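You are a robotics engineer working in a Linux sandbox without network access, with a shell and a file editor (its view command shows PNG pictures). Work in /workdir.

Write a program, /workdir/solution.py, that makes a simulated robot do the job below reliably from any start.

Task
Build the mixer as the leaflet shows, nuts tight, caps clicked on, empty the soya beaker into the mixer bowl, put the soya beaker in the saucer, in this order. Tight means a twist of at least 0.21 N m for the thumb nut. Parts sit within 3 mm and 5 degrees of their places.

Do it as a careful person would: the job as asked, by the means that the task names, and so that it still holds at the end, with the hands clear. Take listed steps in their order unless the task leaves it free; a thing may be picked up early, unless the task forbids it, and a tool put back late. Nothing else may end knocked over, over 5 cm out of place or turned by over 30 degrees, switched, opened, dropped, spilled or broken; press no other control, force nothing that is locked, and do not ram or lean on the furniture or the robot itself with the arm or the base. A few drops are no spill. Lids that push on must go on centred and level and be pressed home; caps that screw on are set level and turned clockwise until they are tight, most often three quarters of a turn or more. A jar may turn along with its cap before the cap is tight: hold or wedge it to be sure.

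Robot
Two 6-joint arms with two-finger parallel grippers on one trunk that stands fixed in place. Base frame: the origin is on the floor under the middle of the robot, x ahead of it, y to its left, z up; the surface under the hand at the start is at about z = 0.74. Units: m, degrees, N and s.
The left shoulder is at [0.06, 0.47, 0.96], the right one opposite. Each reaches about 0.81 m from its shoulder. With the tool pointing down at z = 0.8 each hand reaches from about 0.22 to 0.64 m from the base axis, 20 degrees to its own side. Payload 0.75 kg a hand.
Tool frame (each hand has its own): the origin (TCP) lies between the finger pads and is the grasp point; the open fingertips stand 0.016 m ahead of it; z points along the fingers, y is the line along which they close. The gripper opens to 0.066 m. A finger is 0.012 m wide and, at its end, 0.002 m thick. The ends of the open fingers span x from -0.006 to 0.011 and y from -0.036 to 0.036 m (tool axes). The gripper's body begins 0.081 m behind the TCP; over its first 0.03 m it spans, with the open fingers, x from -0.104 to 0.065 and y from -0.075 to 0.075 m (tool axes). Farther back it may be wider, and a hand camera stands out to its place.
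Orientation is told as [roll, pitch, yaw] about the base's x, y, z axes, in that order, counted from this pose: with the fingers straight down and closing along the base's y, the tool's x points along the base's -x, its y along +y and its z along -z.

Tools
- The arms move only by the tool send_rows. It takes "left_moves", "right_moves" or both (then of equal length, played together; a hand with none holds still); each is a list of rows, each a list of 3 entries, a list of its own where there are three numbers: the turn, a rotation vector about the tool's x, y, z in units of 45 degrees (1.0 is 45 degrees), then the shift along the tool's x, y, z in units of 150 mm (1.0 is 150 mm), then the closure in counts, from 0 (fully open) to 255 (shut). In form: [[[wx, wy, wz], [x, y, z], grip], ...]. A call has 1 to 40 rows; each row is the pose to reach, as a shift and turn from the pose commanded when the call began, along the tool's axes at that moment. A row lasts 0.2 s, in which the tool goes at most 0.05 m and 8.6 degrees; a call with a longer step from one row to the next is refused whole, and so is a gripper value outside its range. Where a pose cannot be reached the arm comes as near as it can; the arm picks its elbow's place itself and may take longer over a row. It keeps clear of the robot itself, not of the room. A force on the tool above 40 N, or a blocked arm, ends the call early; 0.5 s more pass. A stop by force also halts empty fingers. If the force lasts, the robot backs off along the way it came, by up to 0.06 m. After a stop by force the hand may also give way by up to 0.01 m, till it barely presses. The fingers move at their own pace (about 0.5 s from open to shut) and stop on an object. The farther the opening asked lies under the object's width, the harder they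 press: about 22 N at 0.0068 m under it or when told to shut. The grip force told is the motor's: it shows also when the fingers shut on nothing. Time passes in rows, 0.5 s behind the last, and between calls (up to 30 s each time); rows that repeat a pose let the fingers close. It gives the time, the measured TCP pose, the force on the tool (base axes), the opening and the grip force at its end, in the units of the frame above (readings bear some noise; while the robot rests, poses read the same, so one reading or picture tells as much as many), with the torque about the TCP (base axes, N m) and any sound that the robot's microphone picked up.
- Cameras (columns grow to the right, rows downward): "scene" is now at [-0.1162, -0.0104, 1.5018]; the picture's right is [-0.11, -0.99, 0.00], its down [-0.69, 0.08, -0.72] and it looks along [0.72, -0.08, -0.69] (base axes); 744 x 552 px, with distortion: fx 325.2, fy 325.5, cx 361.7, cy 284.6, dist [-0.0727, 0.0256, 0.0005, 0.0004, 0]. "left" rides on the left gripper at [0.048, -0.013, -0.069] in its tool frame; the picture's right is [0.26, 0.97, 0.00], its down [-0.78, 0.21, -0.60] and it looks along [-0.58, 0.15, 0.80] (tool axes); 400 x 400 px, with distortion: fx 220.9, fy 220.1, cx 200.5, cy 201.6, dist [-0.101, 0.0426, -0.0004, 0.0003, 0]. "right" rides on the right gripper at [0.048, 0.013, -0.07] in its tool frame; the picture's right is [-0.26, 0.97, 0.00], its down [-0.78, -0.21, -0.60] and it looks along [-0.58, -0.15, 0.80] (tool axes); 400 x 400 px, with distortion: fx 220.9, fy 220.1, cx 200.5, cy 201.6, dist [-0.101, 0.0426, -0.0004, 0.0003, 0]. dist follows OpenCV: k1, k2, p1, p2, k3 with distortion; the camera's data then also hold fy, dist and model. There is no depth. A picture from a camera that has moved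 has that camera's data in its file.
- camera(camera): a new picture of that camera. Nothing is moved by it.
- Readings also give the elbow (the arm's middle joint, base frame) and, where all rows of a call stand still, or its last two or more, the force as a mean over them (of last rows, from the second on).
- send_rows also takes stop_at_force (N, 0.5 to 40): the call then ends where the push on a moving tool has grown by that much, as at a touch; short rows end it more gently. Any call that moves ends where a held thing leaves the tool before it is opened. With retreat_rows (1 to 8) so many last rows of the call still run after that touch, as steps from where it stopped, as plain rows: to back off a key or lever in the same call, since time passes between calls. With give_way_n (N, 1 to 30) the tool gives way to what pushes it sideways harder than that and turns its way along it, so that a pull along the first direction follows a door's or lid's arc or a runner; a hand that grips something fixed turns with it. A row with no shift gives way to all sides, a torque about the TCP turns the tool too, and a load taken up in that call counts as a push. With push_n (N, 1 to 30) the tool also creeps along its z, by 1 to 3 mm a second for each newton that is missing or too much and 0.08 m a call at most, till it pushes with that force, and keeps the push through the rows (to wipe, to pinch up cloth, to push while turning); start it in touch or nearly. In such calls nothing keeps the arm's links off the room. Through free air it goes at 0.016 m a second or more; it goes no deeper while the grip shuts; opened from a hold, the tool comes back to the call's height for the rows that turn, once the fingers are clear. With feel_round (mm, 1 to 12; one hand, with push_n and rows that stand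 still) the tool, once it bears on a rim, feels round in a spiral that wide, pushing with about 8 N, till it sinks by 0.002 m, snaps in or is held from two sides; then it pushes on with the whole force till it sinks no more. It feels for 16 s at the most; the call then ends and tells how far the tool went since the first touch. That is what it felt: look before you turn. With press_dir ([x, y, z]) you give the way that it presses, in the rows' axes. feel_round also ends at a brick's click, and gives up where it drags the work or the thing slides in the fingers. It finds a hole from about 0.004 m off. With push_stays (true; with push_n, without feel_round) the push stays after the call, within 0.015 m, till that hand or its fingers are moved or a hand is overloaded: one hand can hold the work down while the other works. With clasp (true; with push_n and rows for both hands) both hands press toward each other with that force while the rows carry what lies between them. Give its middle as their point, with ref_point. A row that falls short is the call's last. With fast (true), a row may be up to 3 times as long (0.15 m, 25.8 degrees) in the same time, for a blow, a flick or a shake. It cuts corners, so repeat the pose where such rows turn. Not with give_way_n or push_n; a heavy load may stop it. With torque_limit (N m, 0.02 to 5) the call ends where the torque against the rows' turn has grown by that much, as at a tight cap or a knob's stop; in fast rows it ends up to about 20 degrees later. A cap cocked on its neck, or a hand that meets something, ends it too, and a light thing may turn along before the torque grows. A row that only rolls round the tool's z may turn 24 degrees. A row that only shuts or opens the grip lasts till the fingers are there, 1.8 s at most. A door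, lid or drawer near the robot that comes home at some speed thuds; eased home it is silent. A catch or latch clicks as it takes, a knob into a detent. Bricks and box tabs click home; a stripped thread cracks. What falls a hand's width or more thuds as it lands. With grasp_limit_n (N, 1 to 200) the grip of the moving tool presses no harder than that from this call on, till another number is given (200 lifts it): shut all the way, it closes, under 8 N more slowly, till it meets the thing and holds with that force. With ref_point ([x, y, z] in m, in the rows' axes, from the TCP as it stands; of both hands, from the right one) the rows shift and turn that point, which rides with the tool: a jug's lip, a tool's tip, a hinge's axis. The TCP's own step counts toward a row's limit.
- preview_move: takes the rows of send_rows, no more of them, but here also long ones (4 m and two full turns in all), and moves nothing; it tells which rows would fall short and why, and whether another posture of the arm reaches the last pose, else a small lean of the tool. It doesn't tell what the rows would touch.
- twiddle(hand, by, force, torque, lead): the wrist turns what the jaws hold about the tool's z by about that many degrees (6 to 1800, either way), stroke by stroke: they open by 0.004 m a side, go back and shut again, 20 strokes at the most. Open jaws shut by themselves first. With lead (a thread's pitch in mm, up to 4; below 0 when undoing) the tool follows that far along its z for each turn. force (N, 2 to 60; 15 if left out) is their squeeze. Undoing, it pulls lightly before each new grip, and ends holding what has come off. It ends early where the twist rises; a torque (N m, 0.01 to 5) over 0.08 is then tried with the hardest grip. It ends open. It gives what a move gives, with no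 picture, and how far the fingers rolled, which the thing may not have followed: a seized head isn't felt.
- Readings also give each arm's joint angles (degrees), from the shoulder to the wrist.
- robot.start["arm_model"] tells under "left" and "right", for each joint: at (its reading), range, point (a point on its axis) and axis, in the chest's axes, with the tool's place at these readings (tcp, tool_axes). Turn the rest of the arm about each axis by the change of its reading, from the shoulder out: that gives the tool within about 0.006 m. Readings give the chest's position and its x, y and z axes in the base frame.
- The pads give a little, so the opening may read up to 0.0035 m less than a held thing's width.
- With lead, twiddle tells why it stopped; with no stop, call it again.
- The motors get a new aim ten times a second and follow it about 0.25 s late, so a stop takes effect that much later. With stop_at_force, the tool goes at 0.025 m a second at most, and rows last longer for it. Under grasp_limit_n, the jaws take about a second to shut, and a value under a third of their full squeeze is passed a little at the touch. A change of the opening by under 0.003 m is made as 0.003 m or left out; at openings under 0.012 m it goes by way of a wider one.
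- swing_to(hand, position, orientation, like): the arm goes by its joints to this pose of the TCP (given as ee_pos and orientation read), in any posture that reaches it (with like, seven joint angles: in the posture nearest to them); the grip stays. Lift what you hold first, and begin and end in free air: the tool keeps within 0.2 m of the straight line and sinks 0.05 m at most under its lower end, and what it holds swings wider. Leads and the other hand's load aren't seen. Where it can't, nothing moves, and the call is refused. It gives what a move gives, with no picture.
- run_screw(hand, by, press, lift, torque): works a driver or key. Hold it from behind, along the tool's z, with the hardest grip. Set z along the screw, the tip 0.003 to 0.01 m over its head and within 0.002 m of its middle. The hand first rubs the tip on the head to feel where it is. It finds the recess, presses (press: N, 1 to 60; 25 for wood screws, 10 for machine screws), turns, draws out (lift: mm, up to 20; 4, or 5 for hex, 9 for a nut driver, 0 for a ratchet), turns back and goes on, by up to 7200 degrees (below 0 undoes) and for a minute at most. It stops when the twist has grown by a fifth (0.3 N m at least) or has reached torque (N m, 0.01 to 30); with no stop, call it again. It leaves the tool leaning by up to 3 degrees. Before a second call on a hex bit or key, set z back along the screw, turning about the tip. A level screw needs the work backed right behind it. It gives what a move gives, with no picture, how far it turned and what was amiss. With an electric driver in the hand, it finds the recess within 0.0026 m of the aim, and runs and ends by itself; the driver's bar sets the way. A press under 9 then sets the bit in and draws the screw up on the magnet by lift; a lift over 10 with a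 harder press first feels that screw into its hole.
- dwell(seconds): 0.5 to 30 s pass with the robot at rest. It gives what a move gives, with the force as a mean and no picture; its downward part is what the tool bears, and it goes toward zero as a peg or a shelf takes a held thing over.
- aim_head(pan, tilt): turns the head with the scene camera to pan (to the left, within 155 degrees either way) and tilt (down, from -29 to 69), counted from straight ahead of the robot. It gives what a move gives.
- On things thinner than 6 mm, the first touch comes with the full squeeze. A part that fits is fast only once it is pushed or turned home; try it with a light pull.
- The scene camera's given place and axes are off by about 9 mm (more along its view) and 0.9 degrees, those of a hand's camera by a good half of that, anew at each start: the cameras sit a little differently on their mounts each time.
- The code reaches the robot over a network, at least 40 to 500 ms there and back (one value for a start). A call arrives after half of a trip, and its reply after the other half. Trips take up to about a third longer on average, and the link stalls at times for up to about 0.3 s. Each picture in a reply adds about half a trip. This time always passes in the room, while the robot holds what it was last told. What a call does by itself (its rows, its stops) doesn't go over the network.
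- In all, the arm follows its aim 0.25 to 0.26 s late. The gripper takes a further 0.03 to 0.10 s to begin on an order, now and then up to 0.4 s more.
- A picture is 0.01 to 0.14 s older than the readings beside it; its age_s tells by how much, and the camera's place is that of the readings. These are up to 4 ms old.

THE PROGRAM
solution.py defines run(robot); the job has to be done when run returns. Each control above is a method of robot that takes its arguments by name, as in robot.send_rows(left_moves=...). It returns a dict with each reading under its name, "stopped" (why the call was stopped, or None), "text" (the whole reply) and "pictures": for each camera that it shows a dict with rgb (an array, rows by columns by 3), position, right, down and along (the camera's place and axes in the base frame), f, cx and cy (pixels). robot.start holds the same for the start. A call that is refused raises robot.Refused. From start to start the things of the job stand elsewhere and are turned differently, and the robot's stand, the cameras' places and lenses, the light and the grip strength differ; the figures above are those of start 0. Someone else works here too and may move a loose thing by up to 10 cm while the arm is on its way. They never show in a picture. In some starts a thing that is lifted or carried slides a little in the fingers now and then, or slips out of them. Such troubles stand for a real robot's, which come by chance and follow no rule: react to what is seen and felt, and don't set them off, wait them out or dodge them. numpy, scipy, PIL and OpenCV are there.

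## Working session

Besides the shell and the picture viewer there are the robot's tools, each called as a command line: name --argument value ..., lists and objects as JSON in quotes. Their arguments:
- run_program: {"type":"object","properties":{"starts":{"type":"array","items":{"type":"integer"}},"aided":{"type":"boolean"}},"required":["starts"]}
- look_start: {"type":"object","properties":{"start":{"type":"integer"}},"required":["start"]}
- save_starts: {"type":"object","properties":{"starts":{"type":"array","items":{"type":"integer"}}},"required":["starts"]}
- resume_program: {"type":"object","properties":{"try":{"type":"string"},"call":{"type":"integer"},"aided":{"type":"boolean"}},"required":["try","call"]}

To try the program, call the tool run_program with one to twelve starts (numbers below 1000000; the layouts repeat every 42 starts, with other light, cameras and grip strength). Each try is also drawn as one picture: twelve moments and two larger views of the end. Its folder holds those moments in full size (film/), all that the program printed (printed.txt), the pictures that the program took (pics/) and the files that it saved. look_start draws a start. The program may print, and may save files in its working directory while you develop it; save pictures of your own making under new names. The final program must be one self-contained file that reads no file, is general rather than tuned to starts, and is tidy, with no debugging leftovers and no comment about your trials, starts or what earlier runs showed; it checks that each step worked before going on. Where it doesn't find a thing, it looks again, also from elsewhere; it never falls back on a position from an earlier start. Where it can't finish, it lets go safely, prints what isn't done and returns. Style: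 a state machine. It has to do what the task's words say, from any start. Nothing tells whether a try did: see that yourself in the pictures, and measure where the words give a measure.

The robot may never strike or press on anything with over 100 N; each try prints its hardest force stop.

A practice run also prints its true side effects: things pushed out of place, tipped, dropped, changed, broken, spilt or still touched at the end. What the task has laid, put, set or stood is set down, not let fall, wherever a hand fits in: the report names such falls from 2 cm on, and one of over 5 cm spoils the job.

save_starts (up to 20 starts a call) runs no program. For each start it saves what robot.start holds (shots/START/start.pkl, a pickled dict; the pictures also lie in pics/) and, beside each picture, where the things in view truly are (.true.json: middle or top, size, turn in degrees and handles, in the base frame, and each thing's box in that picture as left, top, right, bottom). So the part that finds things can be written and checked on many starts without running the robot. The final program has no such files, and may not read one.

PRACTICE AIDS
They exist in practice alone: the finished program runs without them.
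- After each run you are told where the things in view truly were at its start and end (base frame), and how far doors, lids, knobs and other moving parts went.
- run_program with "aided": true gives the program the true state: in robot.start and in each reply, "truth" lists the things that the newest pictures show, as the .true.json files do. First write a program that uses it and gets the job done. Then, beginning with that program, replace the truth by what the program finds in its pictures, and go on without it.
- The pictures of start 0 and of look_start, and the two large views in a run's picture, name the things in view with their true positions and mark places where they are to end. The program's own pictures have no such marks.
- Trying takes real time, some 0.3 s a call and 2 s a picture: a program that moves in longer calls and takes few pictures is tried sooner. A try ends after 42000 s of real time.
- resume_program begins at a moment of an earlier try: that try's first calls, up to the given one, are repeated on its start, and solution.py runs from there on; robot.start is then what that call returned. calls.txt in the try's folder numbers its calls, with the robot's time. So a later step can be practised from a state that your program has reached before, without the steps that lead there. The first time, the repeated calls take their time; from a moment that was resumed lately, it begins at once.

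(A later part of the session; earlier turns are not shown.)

```bash
cd /workdir; cat src/a_geom.py src/e_estimator.py src/f_arm.py
```

```text
import functools
import itertools
from collections import namedtuple

import cv2
import numpy as np
from scipy.spatial import ConvexHull
from scipy.spatial.transform import Rotation

# ---------------------------------------------------------------------------
# Geometry
# ---------------------------------------------------------------------------

MM = 1e-3
DEG = np.pi / 180
TABLE_Z = 0.74
UP = np.array([0.0, 0.0, 1.0])
TOOL_DOWN = np.diag([-1.0, 1.0, -1.0])


def unit(v):
    v = np.asarray(v, float)
    return v / np.maximum(np.linalg.norm(v, axis=-1, keepdims=True), 1e-12)


def norm(v):
    return float(np.linalg.norm(v))


def wrap(angle, period=2 * np.pi):
    return (angle + period / 2) % period - period / 2


def cross(a, b):
    a, b = np.asarray(a), np.asarray(b)
    return a[..., [1, 2, 0]] * b[..., [2, 0, 1]] - a[..., [2, 0, 1]] * b[..., [1, 2, 0]]


def skew(v):
    return np.array([[0, -v[2], v[1]], [v[2], 0, -v[0]], [-v[1], v[0], 0]])


def rot_x(a):
    c, s = np.cos(a), np.sin(a)
    return np.array([[1, 0, 0], [0, c, -s], [0, s, c]])


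def rot_y(a):
    c, s = np.cos(a), np.sin(a)
    return np.array([[c, 0, s], [0, 1, 0], [-s, 0, c]])


def rot_z(a):
    c, s = np.cos(a), np.sin(a)
    return np.array([[c, -s, 0], [s, c, 0], [0, 0, 1]])


def rot_exp(w):
    return cv2.Rodrigues(np.asarray(w, float))[0]


def rot_log(R):
    return Rotation.from_matrix(R).as_rotvec()


def rot_between(a, b):
    """The smallest rotation that takes direction a to direction b."""
    a, b = unit(a), unit(b)
    return rot_exp(unit(cross(a, b)) * np.arctan2(norm(cross(a, b)), a @ b))


def angle_between(a, b):
    return float(np.arccos(np.clip(unit(a) @ unit(b), -1, 1)))


def heading(v):
    return float(np.arctan2(v[1], v[0]))


def pose(R=None, p=(0, 0, 0)):
    T = np.eye(4)
    if R is not None:
        T[:3, :3] = R
    T[:3, 3] = p
    return T


def inv(T):
    return pose(T[:3, :3].T, -T[:3, :3].T @ T[:3, 3])


def apply(T, points):
    return np.asarray(points) @ T[:3, :3].T + T[:3, 3]


def nudged(T, d):
    """T shifted by d[:3] and turned by d[3:] about its own origin, in its parent's axes."""
    return pose(rot_exp(d[3:]) @ T[:3, :3], T[:3, 3] + d[:3])


def pose_gap(A, B):
    """The nudge that takes B to A."""
    return np.r_[A[:3, 3] - B[:3, 3], rot_log(A[:3, :3] @ B[:3, :3].T)]


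def twist_map(R, origin):
    """Maps a nudge about origin, told in the axes R, to a twist about the base origin."""
    A = np.zeros((6, 6))
    A[:3, :3] = A[3:, 3:] = R
    A[:3, 3:] = skew(origin) @ R
    return A
# ---------------------------------------------------------------------------
# One Kalman filter over the arms' errors, the cameras' mounts and the things' poses
# ---------------------------------------------------------------------------

def variances(shift_mm, turn_deg):
    return np.diag(np.r_[np.broadcast_to(shift_mm, 3) * MM, np.broadcast_to(turn_deg, 3) * DEG] ** 2)


class Estimator:
    """Also stands for the base frame, the root of all frames."""

    def __init__(self):
        self.P = np.zeros((0, 0))
        self.members = []
        self.pose = np.eye(4)

    def enrol(self, member, covariance):
        index = slice(len(self.P), len(self.P) + len(covariance))
        self.P = np.pad(self.P, (0, len(covariance)))
        self.P[index, index] = covariance
        self.members.append(member)
        return index

    def locate(self):
        return np.eye(4), np.zeros((6, len(self.P)))

    def spread(self, A):
        return A @ self.P @ A.T

    def correct(self, A, information, pull):
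        PA = self.P @ A.T
        gain = PA @ np.linalg.inv(np.eye(len(A)) + information @ A @ PA)
        self.P -= gain @ information @ PA.T
        self.P = (self.P + self.P.T) / 2
        step = gain @ pull
        for member in self.members:
            member.shift(step[member.index])

    def replace(self, index, A):
        """Redefines the states at index as A times the present states."""
        F = np.eye(len(self.P))
        F[index] = A
        self.P = F @ self.P @ F.T


class Frame:
    """An estimated pose that rides on a parent: the base, a hand or another thing."""

    def __init__(self, estimator, parent, local, covariance):
        self.estimator, self.parent, self.local = estimator, parent, local
        self.index = estimator.enrol(self, covariance)

    def shift(self, step):
        self.local = nudged(self.local, step)

    def locate(self):
        """The pose in the base frame, and its twist for each state of the filter."""
        outer, J = self.parent.locate()
        T = outer @ self.local
        J[:, self.index] += twist_map(outer[:3, :3], T[:3, 3])
        return T, J

    @property
    def pose(self):
        return self.parent.pose @ self.local

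    def attach(self, parent):
        self.local, A = relative(self, parent)
        self.estimator.replace(self.index, A)
        self.parent = parent

    def loosen(self, covariance):
        self.estimator.P[self.index, self.index] += covariance

    def reset(self, parent, local, covariance):
        self.parent, self.local = parent, local
        self.estimator.replace(self.index, 0)
        self.loosen(covariance)


def relative(frame, viewer):
    """The pose of frame in viewer's frame, and its nudge for each state of the filter."""
    (T, J), (outer, Jo) = frame.locate(), viewer.locate()
    return inv(outer) @ T, np.linalg.solve(twist_map(outer[:3, :3], T[:3, 3]), J - Jo)


# ---------------------------------------------------------------------------
# The arms: kinematics, and moves that allow for the joints' play
# ---------------------------------------------------------------------------

class Setback(Exception):
    """A step did not work as meant; the state machine decides how to go on."""


def orientation_matrix(roll_pitch_yaw):
    return Rotation.from_euler("xyz", roll_pitch_yaw, degrees=True).as_matrix() @ TOOL_DOWN


def raised(T, height):
    return T + np.outer([0, 0, height, 0], [0, 0, 0, 1])


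class Arm:
    UPPER, CRANKED, FOREARM, HAND = 0.30585, 11.227 * DEG, 0.3, 0.1998
    LOWEST = np.radians([-120, -95, 14, -150, 18, -168])
    HIGHEST = np.radians([120, 66, 165, 150, 120, 168])
    EASY = np.radians([[-90, -60, 50, -60, 45, -110], [90, 50, 140, 60, 110, 110], [30, 20, 20, 60, 20, 50]])
    OFFSETS = np.radians([1.0, 0.4, 0.5, 2.6, 2.0, 2.6])
    WANDER = np.radians([0.04, 0.04, 0.06, 0.08, 0.08, 0.08])
    SCATTER = np.radians([0.09, 0.1, 0.1, 0.05, 0.07, 0.05])
    TURN_SCATTER = np.radians([0.17, 0.35, 0.25, 0.1, 0.12, 0.1])
    OPENING = 0.066

    def __init__(self, robot, estimator, side):
        self.robot, self.estimator, self.side = robot, estimator, side
        self.sign = 1 if side == "right" else -1
        self.shoulder = np.array([0.06, -0.47 * self.sign, 0.96])
        self.errors = np.zeros(15)
        self.index = estimator.enrol(self, np.diag(np.r_[self.OFFSETS, self.WANDER, 0.005, 0.005, 0.001] ** 2))
        self.q = None
        self.read(robot.start)
        self.command, self.sense = self.q.copy(), np.zeros(6)
        self.grip, self.held = 0, None

    # Kinematics. Joint vectors are readings; poses are true ones, as far as the filter knows.

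    def chain(self, q):
        """The nominal tool pose, and each joint's axis and a point on it."""
        turret = rot_z(q[0])
        elbow = self.shoulder + (turret @ rot_y(q[1] + self.CRANKED))[:, 2] * self.UPPER
        forearm = turret @ rot_y(q[1] + q[2])
        wrist = elbow + forearm[:, 2] * self.FOREARM
        rolled = forearm @ rot_z(q[3])
        R = rolled @ rot_y(q[4]) @ rot_z(q[5])
        axes = np.array([UP, turret[:, 1], turret[:, 1], forearm[:, 2], rolled[:, 1], R[:, 2]])
        points = np.array([self.shoulder, self.shoulder, elbow, wrist, wrist, wrist])
        return pose(R, wrist + R[:, 2] * self.HAND), axes, points

    def inverse(self, T):
        """The nominal joint angles for a tool pose, or for an array of them."""
        w = T[..., :3, 3] - T[..., :3, 2] * self.HAND - self.shoulder
        a, b, d = self.UPPER, self.FOREARM, np.linalg.norm(w, axis=-1)
        lift = np.arccos(np.clip((a * a + d * d - b * b) / (2 * a * d), -1, 1))
        bend = np.arccos(np.clip((d * d - a * a - b * b) / (2 * a * b), -1, 1))
        q1, q2 = np.arctan2(w[..., 1], w[..., 0]), np.arccos(w[..., 2] / d) - lift - self.CRANKED
        q3 = bend + self.CRANKED
        c1, s1, c, s = (f(angle)[..., None] for angle in (q1, q2 + q3) for f in (np.cos, np.sin))
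        outward, y = c1 * T[..., 0, :3] + s1 * T[..., 1, :3], c1 * T[..., 1, :3] - s1 * T[..., 0, :3]
        x, z = c * outward - s * T[..., 2, :3], s * outward + c * T[..., 2, :3]
        return np.stack([q1, q2, q3, np.arctan2(y[..., 2], x[..., 2]), np.arccos(np.clip(z[..., 2], -1, 1)),
                         np.arctan2(z[..., 1], -z[..., 0])], -1)

    def shift(self, step):
        self.errors += step

    def tool_at(self, q):
        T = self.chain(q + self.errors[:6] + self.errors[6:12])[0]
        T[:3, 3] += self.errors[12:]
        return T

    @property
    def pose(self):
        return self.tool_at(self.q)

    def locate(self):
        _, axes, points = self.chain(self.q + self.errors[:6])
        twists = np.vstack([cross(points + self.errors[12:], axes).T, axes.T])
        J = self.estimator.locate()[1]
        J[:, self.index] = np.hstack([twists, twists, np.eye(6, 3)])
        return self.pose, J

    def readings_for(self, T):
        return self.inverse(T - pose(np.eye(3), self.errors[12:]) + np.eye(4)) - self.errors[:6] - self.errors[6:12]

    def solve(self, T, margin=0.0):
        """The readings at which the tool truly is at T, or None if it can't get there."""
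        q = self.readings_for(T)
        return q if (q > self.LOWEST + margin).all() and (q < self.HIGHEST - margin).all() else None

    def strain(self, T):
        """How awkward tool poses are for the arm; infinite where they are out of reach."""
        q = self.readings_for(T)
        beyond = np.maximum(0, np.maximum(self.EASY[0] - q, q - self.EASY[1])) / self.EASY[2]
        within = ((q > self.LOWEST + 4 * DEG) & (q < self.HIGHEST - 4 * DEG)).all(-1)
        return np.where(within, (beyond ** 2).sum(-1), np.inf)

    # Readings

    def note(self, T):
        """Takes in a read tool pose; the part of the arm's error that wanders fades with travel."""
        q = self.inverse(T)
        if self.q is not None:
            keep = np.exp(-norm(q - self.q) / (40 * DEG) - 0.01)
            wander = slice(self.index.start + 6, self.index.start + 12)
            self.errors[6:12] *= keep
            self.estimator.replace(wander, keep * np.eye(len(self.estimator.P))[wander])
            self.estimator.P[wander, wander] += (1 - keep ** 2) * np.diag(self.WANDER ** 2)
        self.q = q

    def read(self, reply):
        side = self.side
        self.read_pose = pose(orientation_matrix(reply[side + "_orientation"]), reply[side + "_ee_pos"])
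        self.gap, self.force = reply[side + "_finger_gap"], np.array(reply[side + "_ft_force"])
        self.note(self.read_pose)
        return reply

    # Moves

    def play(self, q):
        """How far the readings rest from the command after moving upward and after moving downward."""
        T, axes, points = self.chain(q)
        wrist_load = cross(T[:3, 2] * 0.085, -7.4 * UP) @ axes[3:].T
        shoulder_load = 16 * np.hypot(*(points[3] - self.shoulder)[:2])
        sag = np.r_[0, 0.6 + 0.085 * shoulder_load, 0.4, 0.8 * wrist_load]
        half = np.array([0.2, 0.5 + 0.06 * shoulder_load, 0.45, 0.19, 0.25, 0.22])
        return (sag - half) * DEG, (sag + half) * DEG

    def commands_along(self, path):
        """Commands that make the readings follow path; a joint that turns round first takes up its play."""
        commands, last, command = [], self.q, self.command
        for q in path:
            moving = np.abs(q - last) > 0.02 * DEG
            turning = moving & (np.sign(q - last) != self.sense)
            self.sense = np.where(moving, np.sign(q - last), self.sense)
            lag = np.where(self.sense > 0, *self.play(q))
            if not commands:
                idle = np.ptp([last] + list(path), axis=0) <= 0.02 * DEG
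                self.sense[idle] = 0
                command = np.where(idle, last - np.mean(self.play(q), axis=0), command)
                commands.append(np.where(turning, last - lag, command))
            command = np.where(moving, q - lag, command)
            commands.append(command)
            last = np.where(moving, q, last)
        return commands

    def rows_for(self, commands):
        """Splits the commands into steps that a row may take."""
        steps, last = [], self.command
        for q in commands:
            count, load = 0, 1.0
            while load >= 1:
                count = int(max(count, 1) * load - 1e-9) + 1
                part = [last + (q - last) * k / count for k in range(count + 1)]
                tools = [self.chain(p)[0] for p in part]
                gaps = [pose_gap(a, b) for a, b in zip(tools, tools[1:])]
                load = max(max(norm(gap[:3]) / 0.048, norm(gap[3:]) / (8.3 * DEG)) for gap in gaps)
            steps += part[1:]
            last = q
        return steps

    def send(self, commands, **options):
        """Plays joint commands; returns the last reply."""
        steps = self.rows_for(commands)
        while True:
            batch, steps = steps[:40], steps[40:]
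            back = inv(self.chain(self.command)[0])
            rows = [[list(rot_log(D[:3, :3]) / (45 * DEG)), list(D[:3, 3] / 0.15), self.grip]
                    for D in (back @ self.chain(q)[0] for q in batch)]
            reply = self.read(self.robot.send_rows(**{self.side + "_moves": rows}, **options))
            self.command = batch[-1]
            self.stopped = reply["stopped"] or next((key for key in reply if "out of reach" in key), None)
            if self.stopped:
                self.rebase()
            if self.stopped or not steps:
                return reply

    def rebase(self):
        """After a stop, the robot counts its rows from where the tool stands."""
        self.command, self.sense = self.q.copy(), np.zeros(6)

    def follow(self, path, rest=1, contact=False, **options):
        """Moves along a path of readings. In free air, where it ends tells where the command lies."""
        before = self.q
        commands = self.commands_along(path)
        reply = self.send(commands + commands[-1:] * rest, **options)
        if not self.stopped and not contact and np.abs(self.q - before).max() > 1.5 * DEG:
            rising, falling = self.play(self.q)
            lag = np.clip(self.q - self.command, rising, falling)
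            driven = (self.q - before) * self.sense > 0.06 * DEG
            self.command = self.q - np.where(driven, np.where(self.sense > 0, rising, falling), lag)
        return reply

    def straight(self, goal, step=0.02, start=None):
        """Readings along the straight way to goal, or None."""
        start = self.pose if start is None else start
        gap = pose_gap(goal, start)
        count = int(max(norm(gap[:3]), norm(gap[3:]) * 0.2) / step) + 1
        path = [self.solve(nudged(start, gap * (k + 1) / count), -2 * DEG) for k in range(count)]
        if any(q is None for q in path):
            return None
        return path if np.abs(np.diff([self.readings_for(start)] + path, axis=0)).max() < 30 * DEG else None

    def move(self, goal, step=0.02, **options):
        path = self.straight(goal, step)
        if path is None:
            raise Setback("a straight move is out of reach")
        return self.follow(path, **options)

    def trim(self, goal, point, allowed):
        """The change of readings that best brings a point of the tool to its place in goal.

        Every joint that moves adds scatter, the more so if it turns round, so few are used."""
        T = self.pose
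        at = apply(T, point)
        miss = np.r_[apply(goal, point) - at, pose_gap(goal, T)[3:]] / allowed
        _, axes, points = self.chain(self.q)
        J = np.vstack([cross(axes, at - points).T, axes.T]) / allowed[:, None]
        best = miss @ miss, np.zeros(6)
        for choice in range(1, 64):
            free, dq = [j for j in range(6) if choice >> j & 1], np.zeros(6)
            dq[free] = np.linalg.lstsq(J[:, free], miss, rcond=1e-3)[0]
            scatter = np.where(dq * self.sense > 0, self.SCATTER, self.TURN_SCATTER)
            cost = norm(J @ dq - miss) ** 2 + norm((J * scatter)[:, free]) ** 2
            if cost < best[0]:
                best = cost, dq
        return miss, best[1]

    def settle(self, goal, point=(0, 0, 0), across=0.6 * MM, along=2 * MM, lean=1.0 * DEG, tries=5):
        allowed = np.array([across, across, along, lean, lean, lean])
        for _ in range(tries):
            miss, dq = self.trim(goal, point, allowed)
            if max(norm(miss[:2]), np.abs(miss[2:]).max()) < 1 or not dq.any():
                return True
            self.follow([self.q + dq])
            if self.stopped:
                break
        return False

    def set_grip(self, gap, rows=1, **options):
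        self.grip = int(np.clip(round(255 * (1 - gap / self.OPENING)), 0, 255))
        return self.send([self.command] * rows, **options)

    def swing(self, T):
        """A long move through free air that also puts the command at a known place."""
        angles = Rotation.from_matrix(T[:3, :3] @ TOOL_DOWN).as_euler("xyz", degrees=True)
        self.read(self.robot.swing_to(hand=self.side, position=list(T[:3, 3]), orientation=list(angles)))
        self.command, self.sense = self.inverse(T), np.zeros(6)
```

```bash
cd /workdir; cat src/b_shape.py src/c_picture.py
```

```text
# ---------------------------------------------------------------------------
# Shapes: unions of convex solids, with the edges that a camera can see
# ---------------------------------------------------------------------------

class Shape:
    """A rigid shape, built in millimetres from convex polyhedra and turned pieces."""

    def __init__(self, step=1.0):
        self.step = step
        self.pieces = []
        self.markings = []
        self.cones = []
        self.solids = []
        self.corners = []
        self.faces = []

    def _edge(self, points, tangent, n1, n2, material, bevel, crease):
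        count = len(points)
        spacing = norm(points[1] - points[0]) if count > 1 else self.step
        self.pieces.append(np.column_stack(
            [points * MM] + [np.broadcast_to(v, (count, 3)) for v in (tangent, n1, n2)] +
            [np.full(count, v) for v in (spacing * MM, bevel * MM, MATERIALS.index(material),
                                         crease, len(self.pieces))]))

    def _solid(self, points, hollow=False):
        hull = ConvexHull(points * MM)
        self.faces += list(hull.points[hull.simplices[(hull.equations[:, 2] < 0.99) | (not hollow)]])
        planes = hull.equations[np.unique(np.round(hull.equations, 5) + 0.0, axis=0, return_index=True)[1]]
        self.solids.append((planes[np.argsort(-planes[:, 2])], hollow))
        self.corners.append(points * MM)

    def hull(self, points, material, bevel=0.0, creases=False):
        points = np.array(points, float)
        self._solid(points)
        hull = ConvexHull(points)
        for i, (face, neighbours) in enumerate(zip(hull.simplices, hull.neighbors)):
            for k, j in enumerate(neighbours):
                n1, n2 = hull.equations[i, :3], hull.equations[j, :3]
                if material and j > i and n1 @ n2 < 0.995:
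                    a, b = points[np.delete(face, k)]
                    count = max(2, int(norm(b - a) / self.step))
                    along = (np.arange(count) + 0.5)[:, None] / count
                    self._edge(a + along * (b - a), unit(b - a), n1, n2, material, bevel, creases)
        return self

    def box(self, x, y, z, material, **style):
        return self.hull([(a, b, c) for a in x for b in y for c in z], material, **style)

    def turned(self, profile, material, x=0.0, bevel=0.0, creases=(), solid=True, hollow=False):
        """profile: (radius, z) points from the underside outwards, up and inwards again."""
        profile = np.array(profile, float)
        centre = np.array([x, 0.0, 0.0])
        sides = unit(np.diff(profile, axis=0)[:, ::-1] * [1, -1])
        for k in range(1, len(profile) - 1):
            r, z = profile[k]
            count = max(24, int(2 * np.pi * r / self.step))
            a = np.arange(count) * 2 * np.pi / count
            out = np.column_stack([np.cos(a), np.sin(a), 0 * a])
            n1, n2 = (out * s[0] + UP * s[1] for s in sides[k - 1:k + 1])
            self._edge(centre + out * r + UP * z, cross(UP, out), n1, n2, material, bevel, k in creases)
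            if not solid:
                self.markings.append(len(self.pieces) - 1)
        for (low, high), side in zip(zip(profile, profile[1:]), sides):
            if side[0] > 0.3:
                self.cones.append((centre * MM, low * MM, high * MM, side, MATERIALS.index(material)))
        if solid:
            a = np.arange(16) * np.pi / 8
            self._solid(np.vstack([centre + np.column_stack([r * np.cos(a), r * np.sin(a), z + 0 * a])
                                   for r, z in profile if r > 0]), hollow)
        return self

    def disc(self, radius, low, high, material, chamfer=(0, 0), **style):
        """An upright cylinder; chamfer is how much narrower its top is, and from how far down."""
        top = [(radius, high - chamfer[1]), (radius - chamfer[0], high)] if chamfer[0] else [(radius, high)]
        return self.turned([(0, low), (radius, low)] + top + [(0, high)], material, **style)

    def hole(self, radius, z, material, facing=1, x=0.0):
        """Marks the mouth of a round hole in a face that looks up (1) or down (-1)."""
        profile = [(radius + 3, z), (radius, z), (radius, z - 3 * facing)][::facing]
        return self.turned(profile, material, x=x, creases=(1,), solid=False)

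    def square_hole(self, half, z, material):
        along = np.linspace(-0.8, 0.8, 10) * half
        for R in map(rot_z, np.arange(4) * np.pi / 2):
            points = np.column_stack([0 * along + half, along, 0 * along + z]) @ R.T
            self._edge(points, R[:, 1], UP, -R[:, 0], material, 0, True)
            self.markings.append(len(self.pieces) - 1)
        return self

    def finish(self):
        """Drops the edge samples that lie in the joints between solids."""
        edges = np.vstack(self.pieces)
        keep = np.ones(len(edges), bool)
        for sign in (1, -1):
            probe = edges[:, :3] + sign * 0.4 * MM * (edges[:, 6:9] - edges[:, 9:12])
            for planes, hollow in self.solids:
                if not hollow:
                    keep &= (probe @ planes[:, :3].T + planes[:, 3]).max(1) > -0.1 * MM
        self.edges = edges[keep | np.isin(edges[:, 16], self.markings)]
        self.corners = np.vstack(self.corners)
        self.centre = (self.corners.min(0) + self.corners.max(0)) / 2
        self.radius = np.linalg.norm(self.corners - self.centre, axis=1).max()
        self.planes = np.vstack([planes for planes, _ in self.solids])
        self.first_planes = np.cumsum([0] + [len(planes) for planes, _ in self.solids[:-1]])
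        return self

    def cloud(self):
        """Points all over the surface."""
        spacing = np.clip(self.radius / 18, 2.5 * MM, 12 * MM)
        points = []
        for a, b, c in self.faces:
            count = int(max(norm(a - b), norm(b - c), norm(c - a)) / spacing * 1.5) + 1
            u, v = np.mgrid[0:count + 1, 0:count + 1].reshape(2, -1, 1) / count
            points.append((a + u * (b - a) + v * (c - a))[(u + v)[:, 0] < 1.001])
        points = np.vstack([self.corners] + points)
        return points[np.unique(np.round(points / spacing / [1, 1, 0.7]), axis=0, return_index=True)[1]]

    def distance(self, points, most):
        """A lower bound of how near the points (in its own frame) come, up to most."""
        near = ((points > self.corners.min(0) - most) & (points < self.corners.max(0) + most)).all(1)
        if not near.any():
            return most
        beyond = points[near] @ self.planes[:, :3].T + self.planes[:, 3]
        return min(most, np.maximum.reduceat(beyond, self.first_planes, axis=1).min())

    def outline(self, eye):
        """Edge samples that face the eye: point, tangent, outward, spacing, material, crease, id."""
        E = self.edges
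        view = unit(eye - E[:, :3])
        f1, f2 = (view * E[:, 6:9]).sum(1), (view * E[:, 9:12]).sum(1)
        rim = f1 * f2 < 0
        crease = (np.minimum(f1, f2) > 0.2) & (E[:, 15] > 0)
        E, view, crease = E[rim | crease], view[rim | crease], crease[rim | crease]
        middle = E[:, 6:9] + E[:, 9:12]
        out = unit(cross(E[:, 3:6], view))
        out *= np.sign((out * middle).sum(1, keepdims=True))
        inset = middle / (1.05 + (E[:, 6:9] * E[:, 9:12]).sum(1, keepdims=True))
        points = E[:, :3] + E[:, 13:14] * (np.where(crease[:, None], unit(middle), out) - inset)
        rows = [np.column_stack([points, E[:, 3:6], out, E[:, 12], E[:, 14], crease, E[:, 16]])]
        for k, (centre, low, high, side, material) in enumerate(self.cones):
            d = eye - centre
            cosine = (side @ low - side[1] * d[2]) / (side[0] * max(np.hypot(d[0], d[1]), 1e-6))
            if abs(cosine) < 0.99:
                count = max(1, int(norm(high - low) / (self.step * MM)))
                r, z = (low + (np.arange(count) + 0.5)[:, None] / count * (high - low)).T
                for a in heading(d) + np.arccos(cosine) * np.array([1, -1]):
                    radial = np.array([np.cos(a), np.sin(a), 0])
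                    fixed = np.r_[UP * side[0] - radial * side[1], radial * side[0] + UP * side[1],
                                  norm(high - low) / count, material, 0, -1 - k]
                    rows.append(np.column_stack([centre + np.outer(r, radial) + np.outer(z, UP),
                                                 np.tile(fixed, (count, 1))]))
        return np.vstack(rows)

    def hides(self, eye, points, margin):
        """Which points the shape, grown by margin, hides from the eye (all in its own frame)."""
        hidden = np.zeros(len(points), bool)
        ray = points - eye
        t = np.clip(ray @ (self.centre - eye) / (ray * ray).sum(1), 0, 1)
        near = np.linalg.norm(eye + t[:, None] * ray - self.centre, axis=1) < self.radius + abs(margin)
        if not near.any():
            return hidden
        for planes, hollow in self.solids:
            start = planes[:, :3] @ eye + planes[:, 3] - margin
            rate = ray[near] @ planes[:, :3].T
            t = -start / np.where(np.abs(rate) < 1e-12, 1e-12, rate)
            entry = np.where(rate < 0, t, -np.inf)
            leave = np.where(rate >= 0, t, np.inf).min(1)
            hit = np.maximum(entry.max(1), 0) < np.minimum(leave, 1)
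            if hollow:
                hit &= ~((leave > 1) & ((entry.argmax(1) == 0) | (entry.max(1) < 0)))
            hidden[near] |= hit
        return hidden
# ---------------------------------------------------------------------------
# Pictures: colours, edges, and fitting a shape to them
# ---------------------------------------------------------------------------

def soft(x, low, high):
    return np.clip((x - low) / (high - low), 0, 1)


# How much a pixel looks like a material, from its redness, yellowness and lightness
# (logarithms, counted from the colour of the table).
LOOKS = {
    "green": lambda red, yellow, light: soft(red, -0.15, -0.55),
    "black": lambda red, yellow, light: soft(light, -0.5, -1.1) * soft(np.abs(red + 0.15), 0.45, 0.25),
    "brass": lambda red, yellow, light: soft(yellow, 0.2, 0.6) * soft(red, 0.55, 0.35),
    "red": lambda red, yellow, light: soft(red, 0.4, 0.9) * soft(yellow, 0.5, 0.2),
    "orange": lambda red, yellow, light: soft(red, 0.25, 0.6) * soft(yellow, 0.2, 0.6),
    "blue": lambda red, yellow, light: soft(yellow, -0.4, -0.8),
    "wood": lambda red, yellow, light: soft(red, 0.08, 0.3),
    "white": lambda red, yellow, light: soft(yellow, -0.05, -0.2) * soft(light, -0.7, -0.3) * soft(red, -0.4, -0.25),
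    "steel": lambda red, yellow, light: soft(yellow, -0.05, -0.25) * soft(light, -1.2, -0.7) * soft(red, -0.4, -0.25),
}
MATERIALS = list(LOOKS)


def blur(image, sigma):
    return cv2.GaussianBlur(image, (0, 0), sigma)


def slopes(image):
    return (cv2.Sobel(image, cv2.CV_32F, dx, 1 - dx, scale=0.125) for dx in (1, 0))


def sample(image, pixels):
    pixels = pixels.astype(np.float32)
    return cv2.remap(image, pixels[..., 0], pixels[..., 1], cv2.INTER_LINEAR, borderMode=cv2.BORDER_REPLICATE)


class Picture:
    def __init__(self, data):
        self.rgb = blur(data["rgb"].astype(np.float32), 0.6)
        self.height, self.width = self.rgb.shape[:2]
        self.focal = np.array([data["f"], data.get("fy", data["f"])])
        self.middle = np.array([data["cx"], data["cy"]])
        self.dist = np.array(data.get("dist", np.zeros(5)), float)
        axes = np.column_stack([data["right"], data["down"], data["along"]])
        self.given_pose = pose(Rotation.from_matrix(axes).as_matrix(), data["position"])
        self.covered = np.zeros((self.height, self.width), np.uint8)
        self.cache = {}

    def balance(self, table_colour):
        """Tells colours relative to the table's, which cancels the light and the colour cast."""
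        self.level = self.rgb / table_colour.astype(np.float32)
        r, g, b = cv2.split(np.log(self.level + 0.04))
        self.tones = r - g, g - b, (r + g + b) / 3

    def project(self, points):
        xy = points[..., :2] / np.maximum(points[..., 2:], 1e-3)
        r2 = np.minimum((xy * xy).sum(-1, keepdims=True), 3.0)
        k1, k2, p1, p2, k3 = self.dist
        gain = 1 + r2 * (k1 + r2 * (k2 + r2 * k3)) + 2 * np.clip(xy, -2, 2) @ [[p2], [p1]]
        return (xy * gain + r2 * [p2, p1]) * self.focal + self.middle

    def rays(self, pixels):
        K = np.array([[self.focal[0], 0, self.middle[0]], [0, self.focal[1], self.middle[1]], [0, 0, 1]])
        xy = cv2.undistortPoints(np.asarray(pixels, float).reshape(-1, 1, 2), K, self.dist)[:, 0]
        return np.column_stack([xy, np.ones(len(xy))])

    def shows(self, pixels, border=3):
        u, v = pixels[..., 0], pixels[..., 1]
        inside = (u > border) & (u < self.width - border) & (v > border) & (v < self.height - border)
        return inside & (self.covered[np.where(inside, v, 0).astype(int), np.where(inside, u, 0).astype(int)] == 0)

    def looks(self, material):
        if material not in self.cache:
            self.cache[material] = LOOKS[MATERIALS[material]](*self.tones).astype(np.float32)
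        return self.cache[material]

    def edge_field(self, material, scale):
        """Per pixel: the material's step (two channels) and the edges' doubled direction (two)."""
        if "grain" not in self.cache:
            gx, gy = slopes(self.level)
            xx, xy, yy = ((a * b).mean(2) for a, b in ((gx, gx), (gx, gy), (gy, gy)))
            total = xx + yy + (0.012 + 0.03 * self.level.mean(2)) ** 2
            self.cache["grain"] = np.dstack([xx - yy, 2 * xy]) * ((self.covered == 0) / total)[..., None]
        if (material, scale) not in self.cache:
            step = np.dstack(list(slopes(self.looks(material)))) * (self.covered == 0)[..., None]
            field = np.dstack([-step * 2.5 * np.hypot(scale, 1.0), self.cache["grain"] * np.hypot(scale / 1.6, 1.0)])
            self.cache[material, scale] = blur(field.astype(np.float32), scale)
        return self.cache[material, scale]


class Contour:
    """The visible edges of a shape at pose T in the camera's frame, as they fall in a picture."""

    def __init__(self, picture, shape, T, blockers=(), most=220):
        eye = inv(T)[:3, 3]
        rows = shape.outline(eye)
        points = apply(T, rows[:, :3])
        pixels = picture.project(points)
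        run = picture.project(points + rows[:, 3:6] @ T[:3, :3].T * 1e-4) - pixels
        length = np.linalg.norm(run, axis=1) * rows[:, 9] / 1e-4
        length *= (points[:, 2] > 0.02) & picture.shows(pixels)
        spacing = max(1.3, length.sum() / (1.6 * most))
        pick = np.flatnonzero(np.diff(np.r_[0.5, 0.5 + np.cumsum(length) / spacing].astype(int)))
        if len(pick):
            beside = rows[pick, :3] + rows[pick, 6:9] * 0.6 * MM
            hidden = shape.hides(eye, beside + unit(eye - beside) * MM, 0.0)
            for other, at, margin in blockers:
                back = inv(at)
                lifted = points[pick] - unit(points[pick]) * (3 * margin + MM)
                hidden |= other.hides(back[:3, 3], apply(back, lifted), margin)
            pick = pick[~hidden]
        rows, self.points, self.pixels = rows[pick], points[pick], pixels[pick]
        self.count = len(pick)
        self.weight = np.maximum(length[pick], spacing)
        self.material, self.crease, self.edge = rows[:, 10].astype(int), rows[:, 11] > 0, rows[:, 12]
        pull = np.stack([picture.project(self.points + d * 1e-5) - self.pixels for d in np.eye(3)], 2) / 1e-5
        self.normal = unit(run[pick][:, ::-1] * [1, -1])
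        outward = np.einsum("nij,nj->ni", pull, rows[:, 6:9] @ T[:3, :3].T)
        self.normal *= np.sign((self.normal * outward).sum(1, keepdims=True))
        self.motion = np.concatenate([pull, cross((self.points - T[:3, 3])[:, None], pull)], 2)
        self.jacobian = np.einsum("ni,nij->nj", self.normal, self.motion)


class Fit:
    """A shape's pose in a picture, with the information on it and how well the edges bear it out."""
    REACH = np.arange(-7, 7.1, 0.5)
    SCALES = (1.0, 2.0, 4.0, 8.0)
    FEWEST = 10

    def __init__(self, picture, shape, prior, spread, blockers=()):
        self.picture, self.shape, self.blockers = picture, shape, blockers
        self.prior, self.stiffness = prior, np.linalg.inv(spread + 1e-12 * np.eye(6))
        self.pose, self.support, self.likeness, self.length, self.surprise = prior, 0.0, 0.0, 0.0, 0.0
        self.rng = np.random.default_rng(0)
        start = self.search(spread)
        if start is not None:
            self.refine(start)

    def contour(self, T, most=220):
        contour = Contour(self.picture, self.shape, T, self.blockers, most)
        return contour if contour.count >= self.FEWEST else None

    def search(self, spread):
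        """A random search that narrows from the prior's spread down to about a pixel."""
        T, contour = self.prior, self.contour(self.prior, 90)
        if contour is None:
            return None
        moves = np.einsum("nia,nib->ab", contour.motion, contour.motion) / contour.count
        width = np.sqrt(np.trace(moves @ spread))
        size = np.sqrt(contour.pixels.var(0).sum())
        cloud, turn = spread * 1.7, 0
        while width > 1.0:
            scale = max(s for s in self.SCALES if s <= max(1.0, min(width / 2.5, size / 2.5)))
            count = int(np.clip(25 * (width / scale) ** 2, 350, 4000))
            tries = self.rng.standard_normal((count, 6)) @ np.linalg.cholesky(cloud + 1e-14 * np.eye(6)).T
            tries[0] = 0
            off = tries + pose_gap(T, self.prior)
            cost = 0.5 * ((off @ self.stiffness) * off).sum(1)
            T = nudged(T, tries[np.argmax(30 * self.scores(contour, tries, scale) - cost)])
            width, turn = min(width * 0.6, 3 * scale), turn + 1
            cloud = np.linalg.inv(self.stiffness + 3 * moves / width ** 2)
            if turn % 2:
                contour, anchor = self.contour(T, 90), T
                if contour is None:
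                    return None
            else:
                contour.pixels = contour.pixels + contour.motion @ pose_gap(T, anchor)
        return T

    def scores(self, contour, tries, scale):
        pixels = contour.pixels + (tries @ contour.motion.reshape(-1, 6).T).reshape(len(tries), -1, 2)
        nx, ny = contour.normal.T
        share = np.where(contour.crease, 0.0, 0.65)
        taste = np.column_stack([share * nx, share * ny, 0.5 * (nx * nx - ny * ny), nx * ny])
        answer = np.zeros(pixels.shape[:2])
        for material in np.unique(contour.material):
            these = contour.material == material
            field = sample(self.picture.edge_field(material, scale), pixels[:, these])
            answer[:, these] = np.einsum("tnc,nc->tn", field, taste[these])
        answer = np.where(self.picture.shows(pixels, 1), np.clip(answer, -0.2, 1.0), 0.15)
        return answer @ contour.weight / contour.weight.sum()

    def profiles(self, contour):
        """Along each normal: the strength of an edge, and the material's look inside and outside it."""
        pixels = contour.pixels[:, None] + contour.normal[:, None] * self.REACH[:, None]
        colour = sample(self.picture.level, pixels)
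        change = np.sqrt(((colour[:, 4:-2] - colour[:, 2:-4]) ** 2).mean(2))
        strength = change / (0.012 + 0.03 * colour[:, 3:-3].mean(2))
        look = np.zeros(pixels.shape[:2])
        for material in np.unique(contour.material):
            these = contour.material == material
            look[these] = sample(self.picture.looks(material), pixels[these])
        inner, outer = look[:, :-6], look[:, 6:]
        gate = np.where(contour.crease[:, None], 0.5, 0.25 + 0.75 * np.clip(inner - outer, 0, 1))
        shape = change * np.sqrt(gate)
        peak = (shape[:, 1:-1] >= shape[:, :-2]) & (shape[:, 1:-1] > shape[:, 2:])
        bend = np.minimum(shape[:, 2:] + shape[:, :-2] - 2 * shape[:, 1:-1], -1e-9)
        place = self.REACH[4:-4] + np.clip(0.25 * (shape[:, :-2] - shape[:, 2:]) / bend, -0.25, 0.25)
        trust = (soft(strength, 0.5, 2.0) * (0.6 + 0.4 * soft(strength, 2.0, 10.0)))[:, 1:-1] * peak
        return place, trust, gate[:, 1:-1], inner[:, 1:-1]

    def refine(self, T):
        for windows in ((2.0, 1.4, 1.0), (1.0, 0.7, 0.7)):
            contour = self.contour(T)
            if contour is None:
                return
            place, trust, gate, inner = self.profiles(contour)
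            J, rows = contour.jacobian, np.arange(contour.count)
            apart = np.linalg.norm(contour.pixels[:, None] - contour.pixels, axis=2)
            model_error = 0.12 * MM * self.picture.focal[0] / contour.points[:, 2].mean()
            shared = (0.2 ** 2 * (1 + contour.normal @ contour.normal.T) + (0.25 ** 2 + model_error ** 2) *
                      (contour.edge[:, None] == contour.edge) * np.exp(-apart / 25))
            step, off = np.zeros(6), pose_gap(T, self.prior)
            for window in windows:
                miss = place - (J @ step)[:, None]
                vote = trust * gate / (1 + (miss / (1.5 * window)) ** 2) ** 2
                best = vote.argmax(1)
                found, weight = place[rows, best], vote[rows, best]
                solved = np.linalg.solve(shared + np.diag((0.5 * window) ** 2 / (weight + 1e-6)), J)
                self.information, pull = J.T @ solved, solved.T @ found
                step = np.linalg.solve(self.information + self.stiffness, pull - self.stiffness @ off)
            T = nudged(T, step)
        self.pose, self.pull = T, pull - self.information @ step
        miss = np.abs(place - (J @ step)[:, None])
        share = contour.weight / contour.weight.sum()
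        self.support = share @ (soft(trust, 0.1, 0.5) * soft(miss, 1.6, 0.8)).max(1)
        self.likeness = share @ inner[rows, miss.argmin(1)]
        self.length = contour.weight.sum()
        self.surprise = float(np.sqrt((off + step) @ self.stiffness @ (off + step)))
        self.seen, self.found, self.votes = contour, found, weight
```

```bash
cd /workdir; cat src/d_parts.py src/g_sight.py src/h_world.py
```

```text
# ---------------------------------------------------------------------------
# The shapes of the hand and of the things of the job (millimetres)
# ---------------------------------------------------------------------------

POST_X, POST_TOP, PLATE_TOP, CRANK_PIN_X = 125, 137, 12, 70
QUARTERS = [rot_z(k * np.pi / 2) for k in range(4)]


def add_fingers(shape, gap_mm):
    """Both fingers in the tool frame; only the edges near the tips are exact."""
    tip = [(9.0, 0, 16), (-0.9, 0, 16), (9.0, 1.7, 16), (-0.9, 1.7, 16)]
    waist = [(16.8, 4.9, -30), (-17.2, 4.5, -30), (18.1, 22.1, -30), (-13, 22.1, -30)]
    knuckle = [(x, y, z) for x, z in ((17.5, -34), (23, -39), (25, -47), (23, -56), (16, -66), (-8, -40))
               for y in (0.1 * (16 - z), 42)]
    root = [(x, y, z) for x, z in ((16, -28), (-16.5, -28), (-28, -56), (-28, -85), (16, -85))
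            for y in (0.1 * (16 - z), 21)]
    for side in (1, -1):
        for points, material in ((tip + waist, "black"), (knuckle, None), (root, None)):
            shape.hull([(x, side * (y + gap_mm / 2), z) for x, y, z in points], material)
    return shape


def finger_shape(gap):
    return add_fingers(Shape(0.5), gap / MM).finish()


@functools.cache
def hand_shape(gap_mm):
    """The fingers, and with some margin the camera, the gripper's body and the wrist."""
    shape = add_fingers(Shape(8.0), gap_mm)
    shape.box((30, 72), (-40, 40), (-110, -60), None)
    shape.box((-108, 70), (-80, 80), (-135, -76), None)
    shape.box((-55, 55), (-55, 55), (-240, -130), None)
    return shape.finish()


def stand_shape():
    shape = Shape(1.5).box((-145, 145), (-75, 75), (2.2, 12.5), "green", bevel=2.0)
    ring = [(62.7, 11.5), (62.7, 17.5), (58, 17.5), (53.5, 12.5), (0, 12.5)]
    shape.turned(ring, "green", creases=(1, 2, 3), solid=False)
    for x in (-POST_X, POST_X):
        shape.disc(3.9, PLATE_TOP, POST_TOP, "steel", chamfer=(1, 2), x=x)
    return shape.finish()


def bowl_shape():
    wall = [(0, 0), (55.5, 0), (69, 18), (77.7, 36), (83.2, 54), (88, 72.5), (0, 72.5)]
    shape = Shape(1.5).turned(wall, "steel", creases=(5,), hollow=True).hole(86.4, 72.5, "steel")
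    shape.turned([(66, 16), (58.5, 6), (0, 6)], "steel", creases=(1,), solid=False)
    return shape.turned([(3.6, 6), (3.6, 16), (2.6, 20), (0, 20)], "steel", solid=False).finish()


def paddle_shape():
    shape = Shape(0.8).disc(11, 0, 30.5, "white", chamfer=(1, 1))
    blade = np.array([(x, y, z) for y in (-1.45, 1.45) for x, z in ((5, 1), (49, 1), (57, 23.7), (5, 23.7))])
    for R in QUARTERS:
        shape.hull(blade @ R.T, "white")
    shape.disc(6, 30, 106, "steel", chamfer=(1, 1))
    shape.box((-4.1, 4.1), (-4.1, 4.1), (105.5, 122), "steel", creases=True)
    return shape.disc(3.3, 121.5, 133, "steel", chamfer=(1, 2)).finish()


def sleeve_shape():
    return Shape(1.0).disc(9.8, 0, 95, "black").hole(4.4, 95, "black").hole(4.4, 0, "black", -1).finish()


def bridge_shape():
    shape = Shape(1.0).box((-POST_X, POST_X), (-14, 14), (0, 10), "green")
    shape.disc(20.9, 0, 10, "green").hole(10.6, 10, "green")
    for x in (-POST_X, POST_X):
        shape.disc(14, 0, 10, "green", x=x).hole(4.5, 10, "green", x=x)
    return shape.finish()


def bush_shape():
    shape = Shape(0.7).disc(9.9, 0, 10.5, "white", bevel=1.0).disc(15, 10, 20, "white", bevel=0.7, creases=(2,))
    return shape.hole(6.4, 20, "white").hole(6.4, 0, "white", -1).finish()


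def nut_shape():
    shape = Shape(0.7).disc(13.7, 0, 14, "brass", bevel=1.5)
    return shape.hole(4.1, 14, "brass").hole(4.1, 0, "brass", -1).finish()


def crank_shape():
    shape = Shape(0.8).box((-12, 12), (-12, 12), (0, 12), "steel", creases=True, bevel=0.3)
    shape.box((11, 79), (-7.8, 7.8), (0, 11.7), "steel", creases=True, bevel=1.0)
    shape.disc(3.7, 11.5, 34, "steel", chamfer=(1, 2.5), x=CRANK_PIN_X)
    return shape.square_hole(4.5, 12, "steel").finish()


def cap_shape(radius, height, material):
    return Shape(0.6).disc(radius, 0, height, material, chamfer=(2, 2)).hole(3.4, 0, material, -1).finish()


def beaker_shape():
    return Shape(1.0).turned([(0, 0), (23.7, 0), (27.9, 85), (0, 85)], "orange", creases=(2,), hollow=True).finish()


def saucer_shape():
    a = np.linspace(0, np.pi / 2, 5)
    corner = np.vstack([np.column_stack([23.4 + r * np.cos(a), 23.4 + r * np.sin(a), z + 0 * a])
                        for r, z in ((21.3, 0), (24, 11.5))])
    return Shape(1.0).hull(np.vstack([corner @ R.T for R in QUARTERS]), "blue").finish()


def board_shape():
    return Shape(1.5).box((-105, 105), (-55, 55), (0.5, 8), "wood").finish()


def leaflet_shape():
    wedge = [(x, y, z) for x, z in ((-90, 0), (100, 0), (45, 266)) for y in (-200, 200)]
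    return Shape(3.0).hull(wedge, "white").finish()


# ---------------------------------------------------------------------------
# What is known of each kind of thing
# ---------------------------------------------------------------------------

# A place to pinch: the point and the closing line on the thing, the width there, how far
# ahead of the TCP the point is to lie, and the leans of the tool about the closing line.
Pinch = namedtuple("Pinch", "point closing width depth leans")
ALL_ROUND = range(0, 360, 15)
ANY_LEAN = (0, -15, 15, -30, 30, -45, 45)


def pinches(point, width, depth, headings=ALL_ROUND, leans=ANY_LEAN):
    return [Pinch(np.array(point) * MM, rot_z(h * DEG)[:, 0], width * MM, depth * MM, leans) for h in headings]


def rim_pinches():
    """One finger inside the bowl's slanting wall and one outside."""
    return [Pinch(R @ [83 * MM, 0, 57 * MM], R @ unit([18.5, 0, -5]) * side, 2 * MM, 6 * MM, (0, -20, 20))
            for R in (rot_z(h * DEG) for h in ALL_ROUND) for side in (1, -1)]


class Kind:
    """period: the turn about its z after which it looks the same (0 if it is round)."""

    def __init__(self, shape, material, period, pinches=(), topples=False):
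        self.shape, self.material, self.period, self.pinches = shape, material, period * DEG, pinches
        self.rests = [np.eye(3)] + [rot_y(np.pi / 2), rot_y(np.pi)] * topples

    def alike(self, T):
        """The poses in which it looks the same as at T."""
        return [T @ pose(rot_z(a)) for a in np.arange(0, 2 * np.pi - 0.01, self.period or 15 * DEG)]


KINDS = {
    "stand": Kind(stand_shape(), "green", 180),
    "board": Kind(board_shape(), "wood", 180),
    "leaflet": Kind(leaflet_shape(), "white", 360),
    "saucer": Kind(saucer_shape(), "blue", 90),
    "bowl": Kind(bowl_shape(), "steel", 0, rim_pinches()),
    "beaker": Kind(beaker_shape(), "orange", 0, pinches((0, 0, 68), 54.5, 4)),
    "bridge": Kind(bridge_shape(), "green", 180,
                   pinches((0, 0, 5), 42, 13, (90, 270, 75, 105, 255, 285, 62, 118, 242, 298), (0, -12, 12, -24, 24))),
    "sleeve": Kind(sleeve_shape(), "black", 0, pinches((0, 0, 78), 19.6, 2) + pinches((0, 0, 62), 19.6, 2), True),
    "paddle": Kind(paddle_shape(), "white", 90, pinches((0, 0, 96), 12, 2)),
    "crank": Kind(crank_shape(), "steel", 360,
                  pinches((0, 0, 7), 24, 12, (90, 270)) + pinches((24, 0, 7), 15.6, 12, (90, 270))),
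    "bush": Kind(bush_shape(), "white", 0, pinches((0, 0, 15.5), 30, 12), True),
    "nut": Kind(nut_shape(), "brass", 0, pinches((0, 0, 7), 27.5, 12) + pinches((0, 0, 9), 27.5, 12, leans=ANY_LEAN[3:]), True),
    "crank cap": Kind(cap_shape(10.6, 38, "red"), "red", 0, pinches((0, 0, 24), 21.2, 10), True),
    "shaft cap": Kind(cap_shape(9, 16, "black"), "black", 0, pinches((0, 0, 9), 18, 11), True),
}
# ---------------------------------------------------------------------------
# Cameras, and what their pictures tell the filter
# ---------------------------------------------------------------------------

def in_work_area(points):
    x, y = points[..., 0], points[..., 1]
    return (x > 0.2) & (x < 0.86) & (y > -0.74) & (y < 0.5)


class Camera(Frame):
    def __init__(self, robot, estimator, name, arm=None):
        self.robot, self.name, self.arm = robot, name, arm
        given = Picture(robot.camera(camera=name)["pictures"][name]).given_pose
        self.given_mount = inv(arm.read_pose) @ given if arm else given
        lateral, axial, turn = (3.5, 7.0, 0.4) if arm else (6.0, 11.0, 0.6)
        axes = np.kron(np.eye(2), self.given_mount[:3, :3])
        covariance = axes @ variances([lateral, lateral, axial], turn) @ axes.T
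        super().__init__(estimator, arm or estimator, self.given_mount, covariance)
        self.table_colours = []

    def pose_for(self, picture):
        return self.arm.tool_at(picture.q) @ self.local if self.arm else self.local

    def on_plane(self, picture, pixels, height):
        """Where the pixels' rays meet a level plane; far outside the room if they don't."""
        T = self.pose_for(picture)
        rays = picture.rays(pixels) @ T[:3, :3].T
        return T[:3, 3] + rays * ((height - T[2, 3]) / np.minimum(rays[:, 2:], -1e-6))

    def shoot(self):
        picture = Picture(self.robot.camera(camera=self.name)["pictures"][self.name])
        picture.camera = self
        if self.arm:
            self.arm.note(picture.given_pose @ inv(self.given_mount))
            picture.q = self.arm.q
            self.cover_fingers(picture)
        self.balance(picture)
        return picture

    def cover_fingers(self, picture):
        v, u = np.mgrid[0.5:picture.height:2, 0.5:picture.width:2]
        far = apply(self.local, picture.rays(np.column_stack([u.ravel(), v.ravel()])))
        mask = finger_shape(self.arm.gap).hides(self.local[:3, 3], far, 0.0).reshape(u.shape)
        mask = cv2.resize(mask.astype(np.uint8), (picture.width, picture.height), interpolation=cv2.INTER_NEAREST)
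        picture.covered = cv2.dilate(mask, cv2.getStructuringElement(cv2.MORPH_ELLIPSE, (7, 7)))

    def balance(self, picture):
        """Takes the table's colour as the commonest one in the work area, checked against earlier pictures."""
        pixels = np.mgrid[4:picture.width:4, 4:picture.height:4].reshape(2, -1).T
        pixels = pixels[in_work_area(self.on_plane(picture, pixels, TABLE_Z)) & picture.shows(pixels)]
        logs = np.log(picture.rgb[pixels[:, 1], pixels[:, 0]] + 2)
        logs = logs[logs.mean(1) > np.log(35)]
        guess = np.median(self.table_colours or logs, axis=0)
        for _ in range(3):
            alike = logs[(np.abs(np.diff(logs - guess, axis=1)).max(1) < 0.09)]
            if len(alike) < 300:
                break
            guess = np.median(alike, axis=0)
        else:
            self.table_colours.append(guess)
        picture.balance(np.exp((guess + np.median(self.table_colours or [guess], axis=0)) / 2))

    def calibrate(self, picture):
        """Fixes the camera's mount by where the fingers show."""
        covered, picture.covered = picture.covered, np.zeros_like(picture.covered)
        T, A = relative(self.arm, self)
        fit = Fit(picture, finger_shape(self.arm.gap), T, self.estimator.spread(A) + variances(0.3, 0.05))
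        picture.covered, picture.cache = covered, {}
        if fit.support > 0.7:
            self.estimator.correct(A, fit.information, fit.pull + fit.information @ pose_gap(fit.pose, T))
            self.cover_fingers(picture)
        return fit.support > 0.7


class Thing(Frame):
    """A thing of the job. It lies about (its parent is the base), is held, or sits in the mixer."""

    def __init__(self, world, name):
        super().__init__(world.estimator, world.estimator, np.eye(4), np.zeros((6, 6)))
        self.world, self.name, self.known, self.missed = world, name, False, 0

    @property
    def kind(self):
        return KINDS[self.name]

    @property
    def shape(self):
        return self.kind.shape

    @property
    def loose(self):
        return self.parent is self.estimator

    @property
    def held(self):
        return isinstance(self.parent, Arm)

    @property
    def middle(self):
        return apply(self.pose, self.shape.centre)

    def slack(self):
        """How it may have shifted unnoticed, in its parent's axes."""
        if self.loose:
            return variances([1.5, 1.5, 0.1], [0.05, 0.05, 1.0])
        return variances([1.0, 0.3, 1.0], [0.7, 1.5, 0.7]) if self.held else variances([0.5, 0.5, 1.0], [0.3, 0.3, 1.0])


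def blockers_for(thing, things, viewpoint):
    """The other things that may stand in the way of seeing thing, in the camera's frame."""
    back = inv(viewpoint)
    target = apply(back, thing.middle)
    blockers = []
    for other in things:
        if other is not thing and other.known:
            T = back @ other.pose
            centre = apply(T, other.shape.centre)
            along = np.clip(centre @ target / (target @ target), 0, 1)
            if norm(centre - along * target) < other.shape.radius + thing.shape.radius:
                blockers.append((other.shape, T, 0.8 * MM))
    return blockers


def observe(picture, thing, things):
    """Fits a thing in a fresh picture and tells the filter. Returns True, False, or None if out of view."""
    camera, estimator = picture.camera, thing.estimator
    T, A = relative(thing, camera)
    slack = A[:, thing.index] @ thing.slack() @ A[:, thing.index].T
    fit = Fit(picture, thing.shape, T, estimator.spread(A) + slack, blockers_for(thing, things, camera.pose))
    if fit.length < 25:
        return None
    if fit.support < 0.45 or fit.surprise > 5:
        thing.missed += 1
        return False
    H = fit.information
    pull = fit.pull + H @ pose_gap(fit.pose, T)
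    thing.loosen(thing.slack() * 0.002)
    if pull @ np.linalg.pinv(H + H @ estimator.spread(A) @ H, rcond=1e-10) @ pull > 30:
        thing.loosen(thing.slack() * 4)
    estimator.correct(A, H, pull)
    thing.missed = 0
    return True


# ---------------------------------------------------------------------------
# The table and what stands on it
# ---------------------------------------------------------------------------

class Obstacles:
    FAR = 0.03

    def __init__(self, things):
        self.clouds = [(thing.middle, thing.shape.radius, apply(thing.pose, thing.shape.cloud)) for thing in things]

    def clearance(self, shape, T):
        """How near a shape at T comes to the table or to any of the things."""
        centre, back = apply(T, shape.centre), inv(T)
        least = min(self.FAR, apply(T, shape.corners)[:, 2].min() - TABLE_Z)
        for middle, radius, cloud in self.clouds:
            if norm(middle - centre) < radius + shape.radius + least:
                least = shape.distance(apply(back, cloud), least)
        return least


class World:
    def __init__(self):
        self.estimator = Estimator()
        self.things = [Thing(self, name) for name in [*KINDS, "sleeve", "nut"]]

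    def all(self, name):
        return [thing for thing in self.things if thing.name == name]

    def __getitem__(self, name):
        return self.all(name)[0]

    def obstacles(self, *but):
        return Obstacles([thing for thing in self.things if thing.known and not thing.held and thing not in but])

    def floor_at(self, point):
        """The height on which a thing would rest there."""
        for name in ("board", "stand"):
            base = self[name]
            if base.known and (np.abs(apply(inv(base.pose), point)[:2]) < base.shape.corners.max(0)[:2]).all():
                return TABLE_Z + {"board": 8, "stand": PLATE_TOP}[name] * MM
        return TABLE_Z


def resting_pose(shape, R, xy, floor):
    """The pose in which a shape, turned by R, rests on the floor with its middle over xy."""
    return pose(R, np.r_[xy - (R @ shape.centre)[:2], floor - (shape.corners @ R[2]).min()])
```

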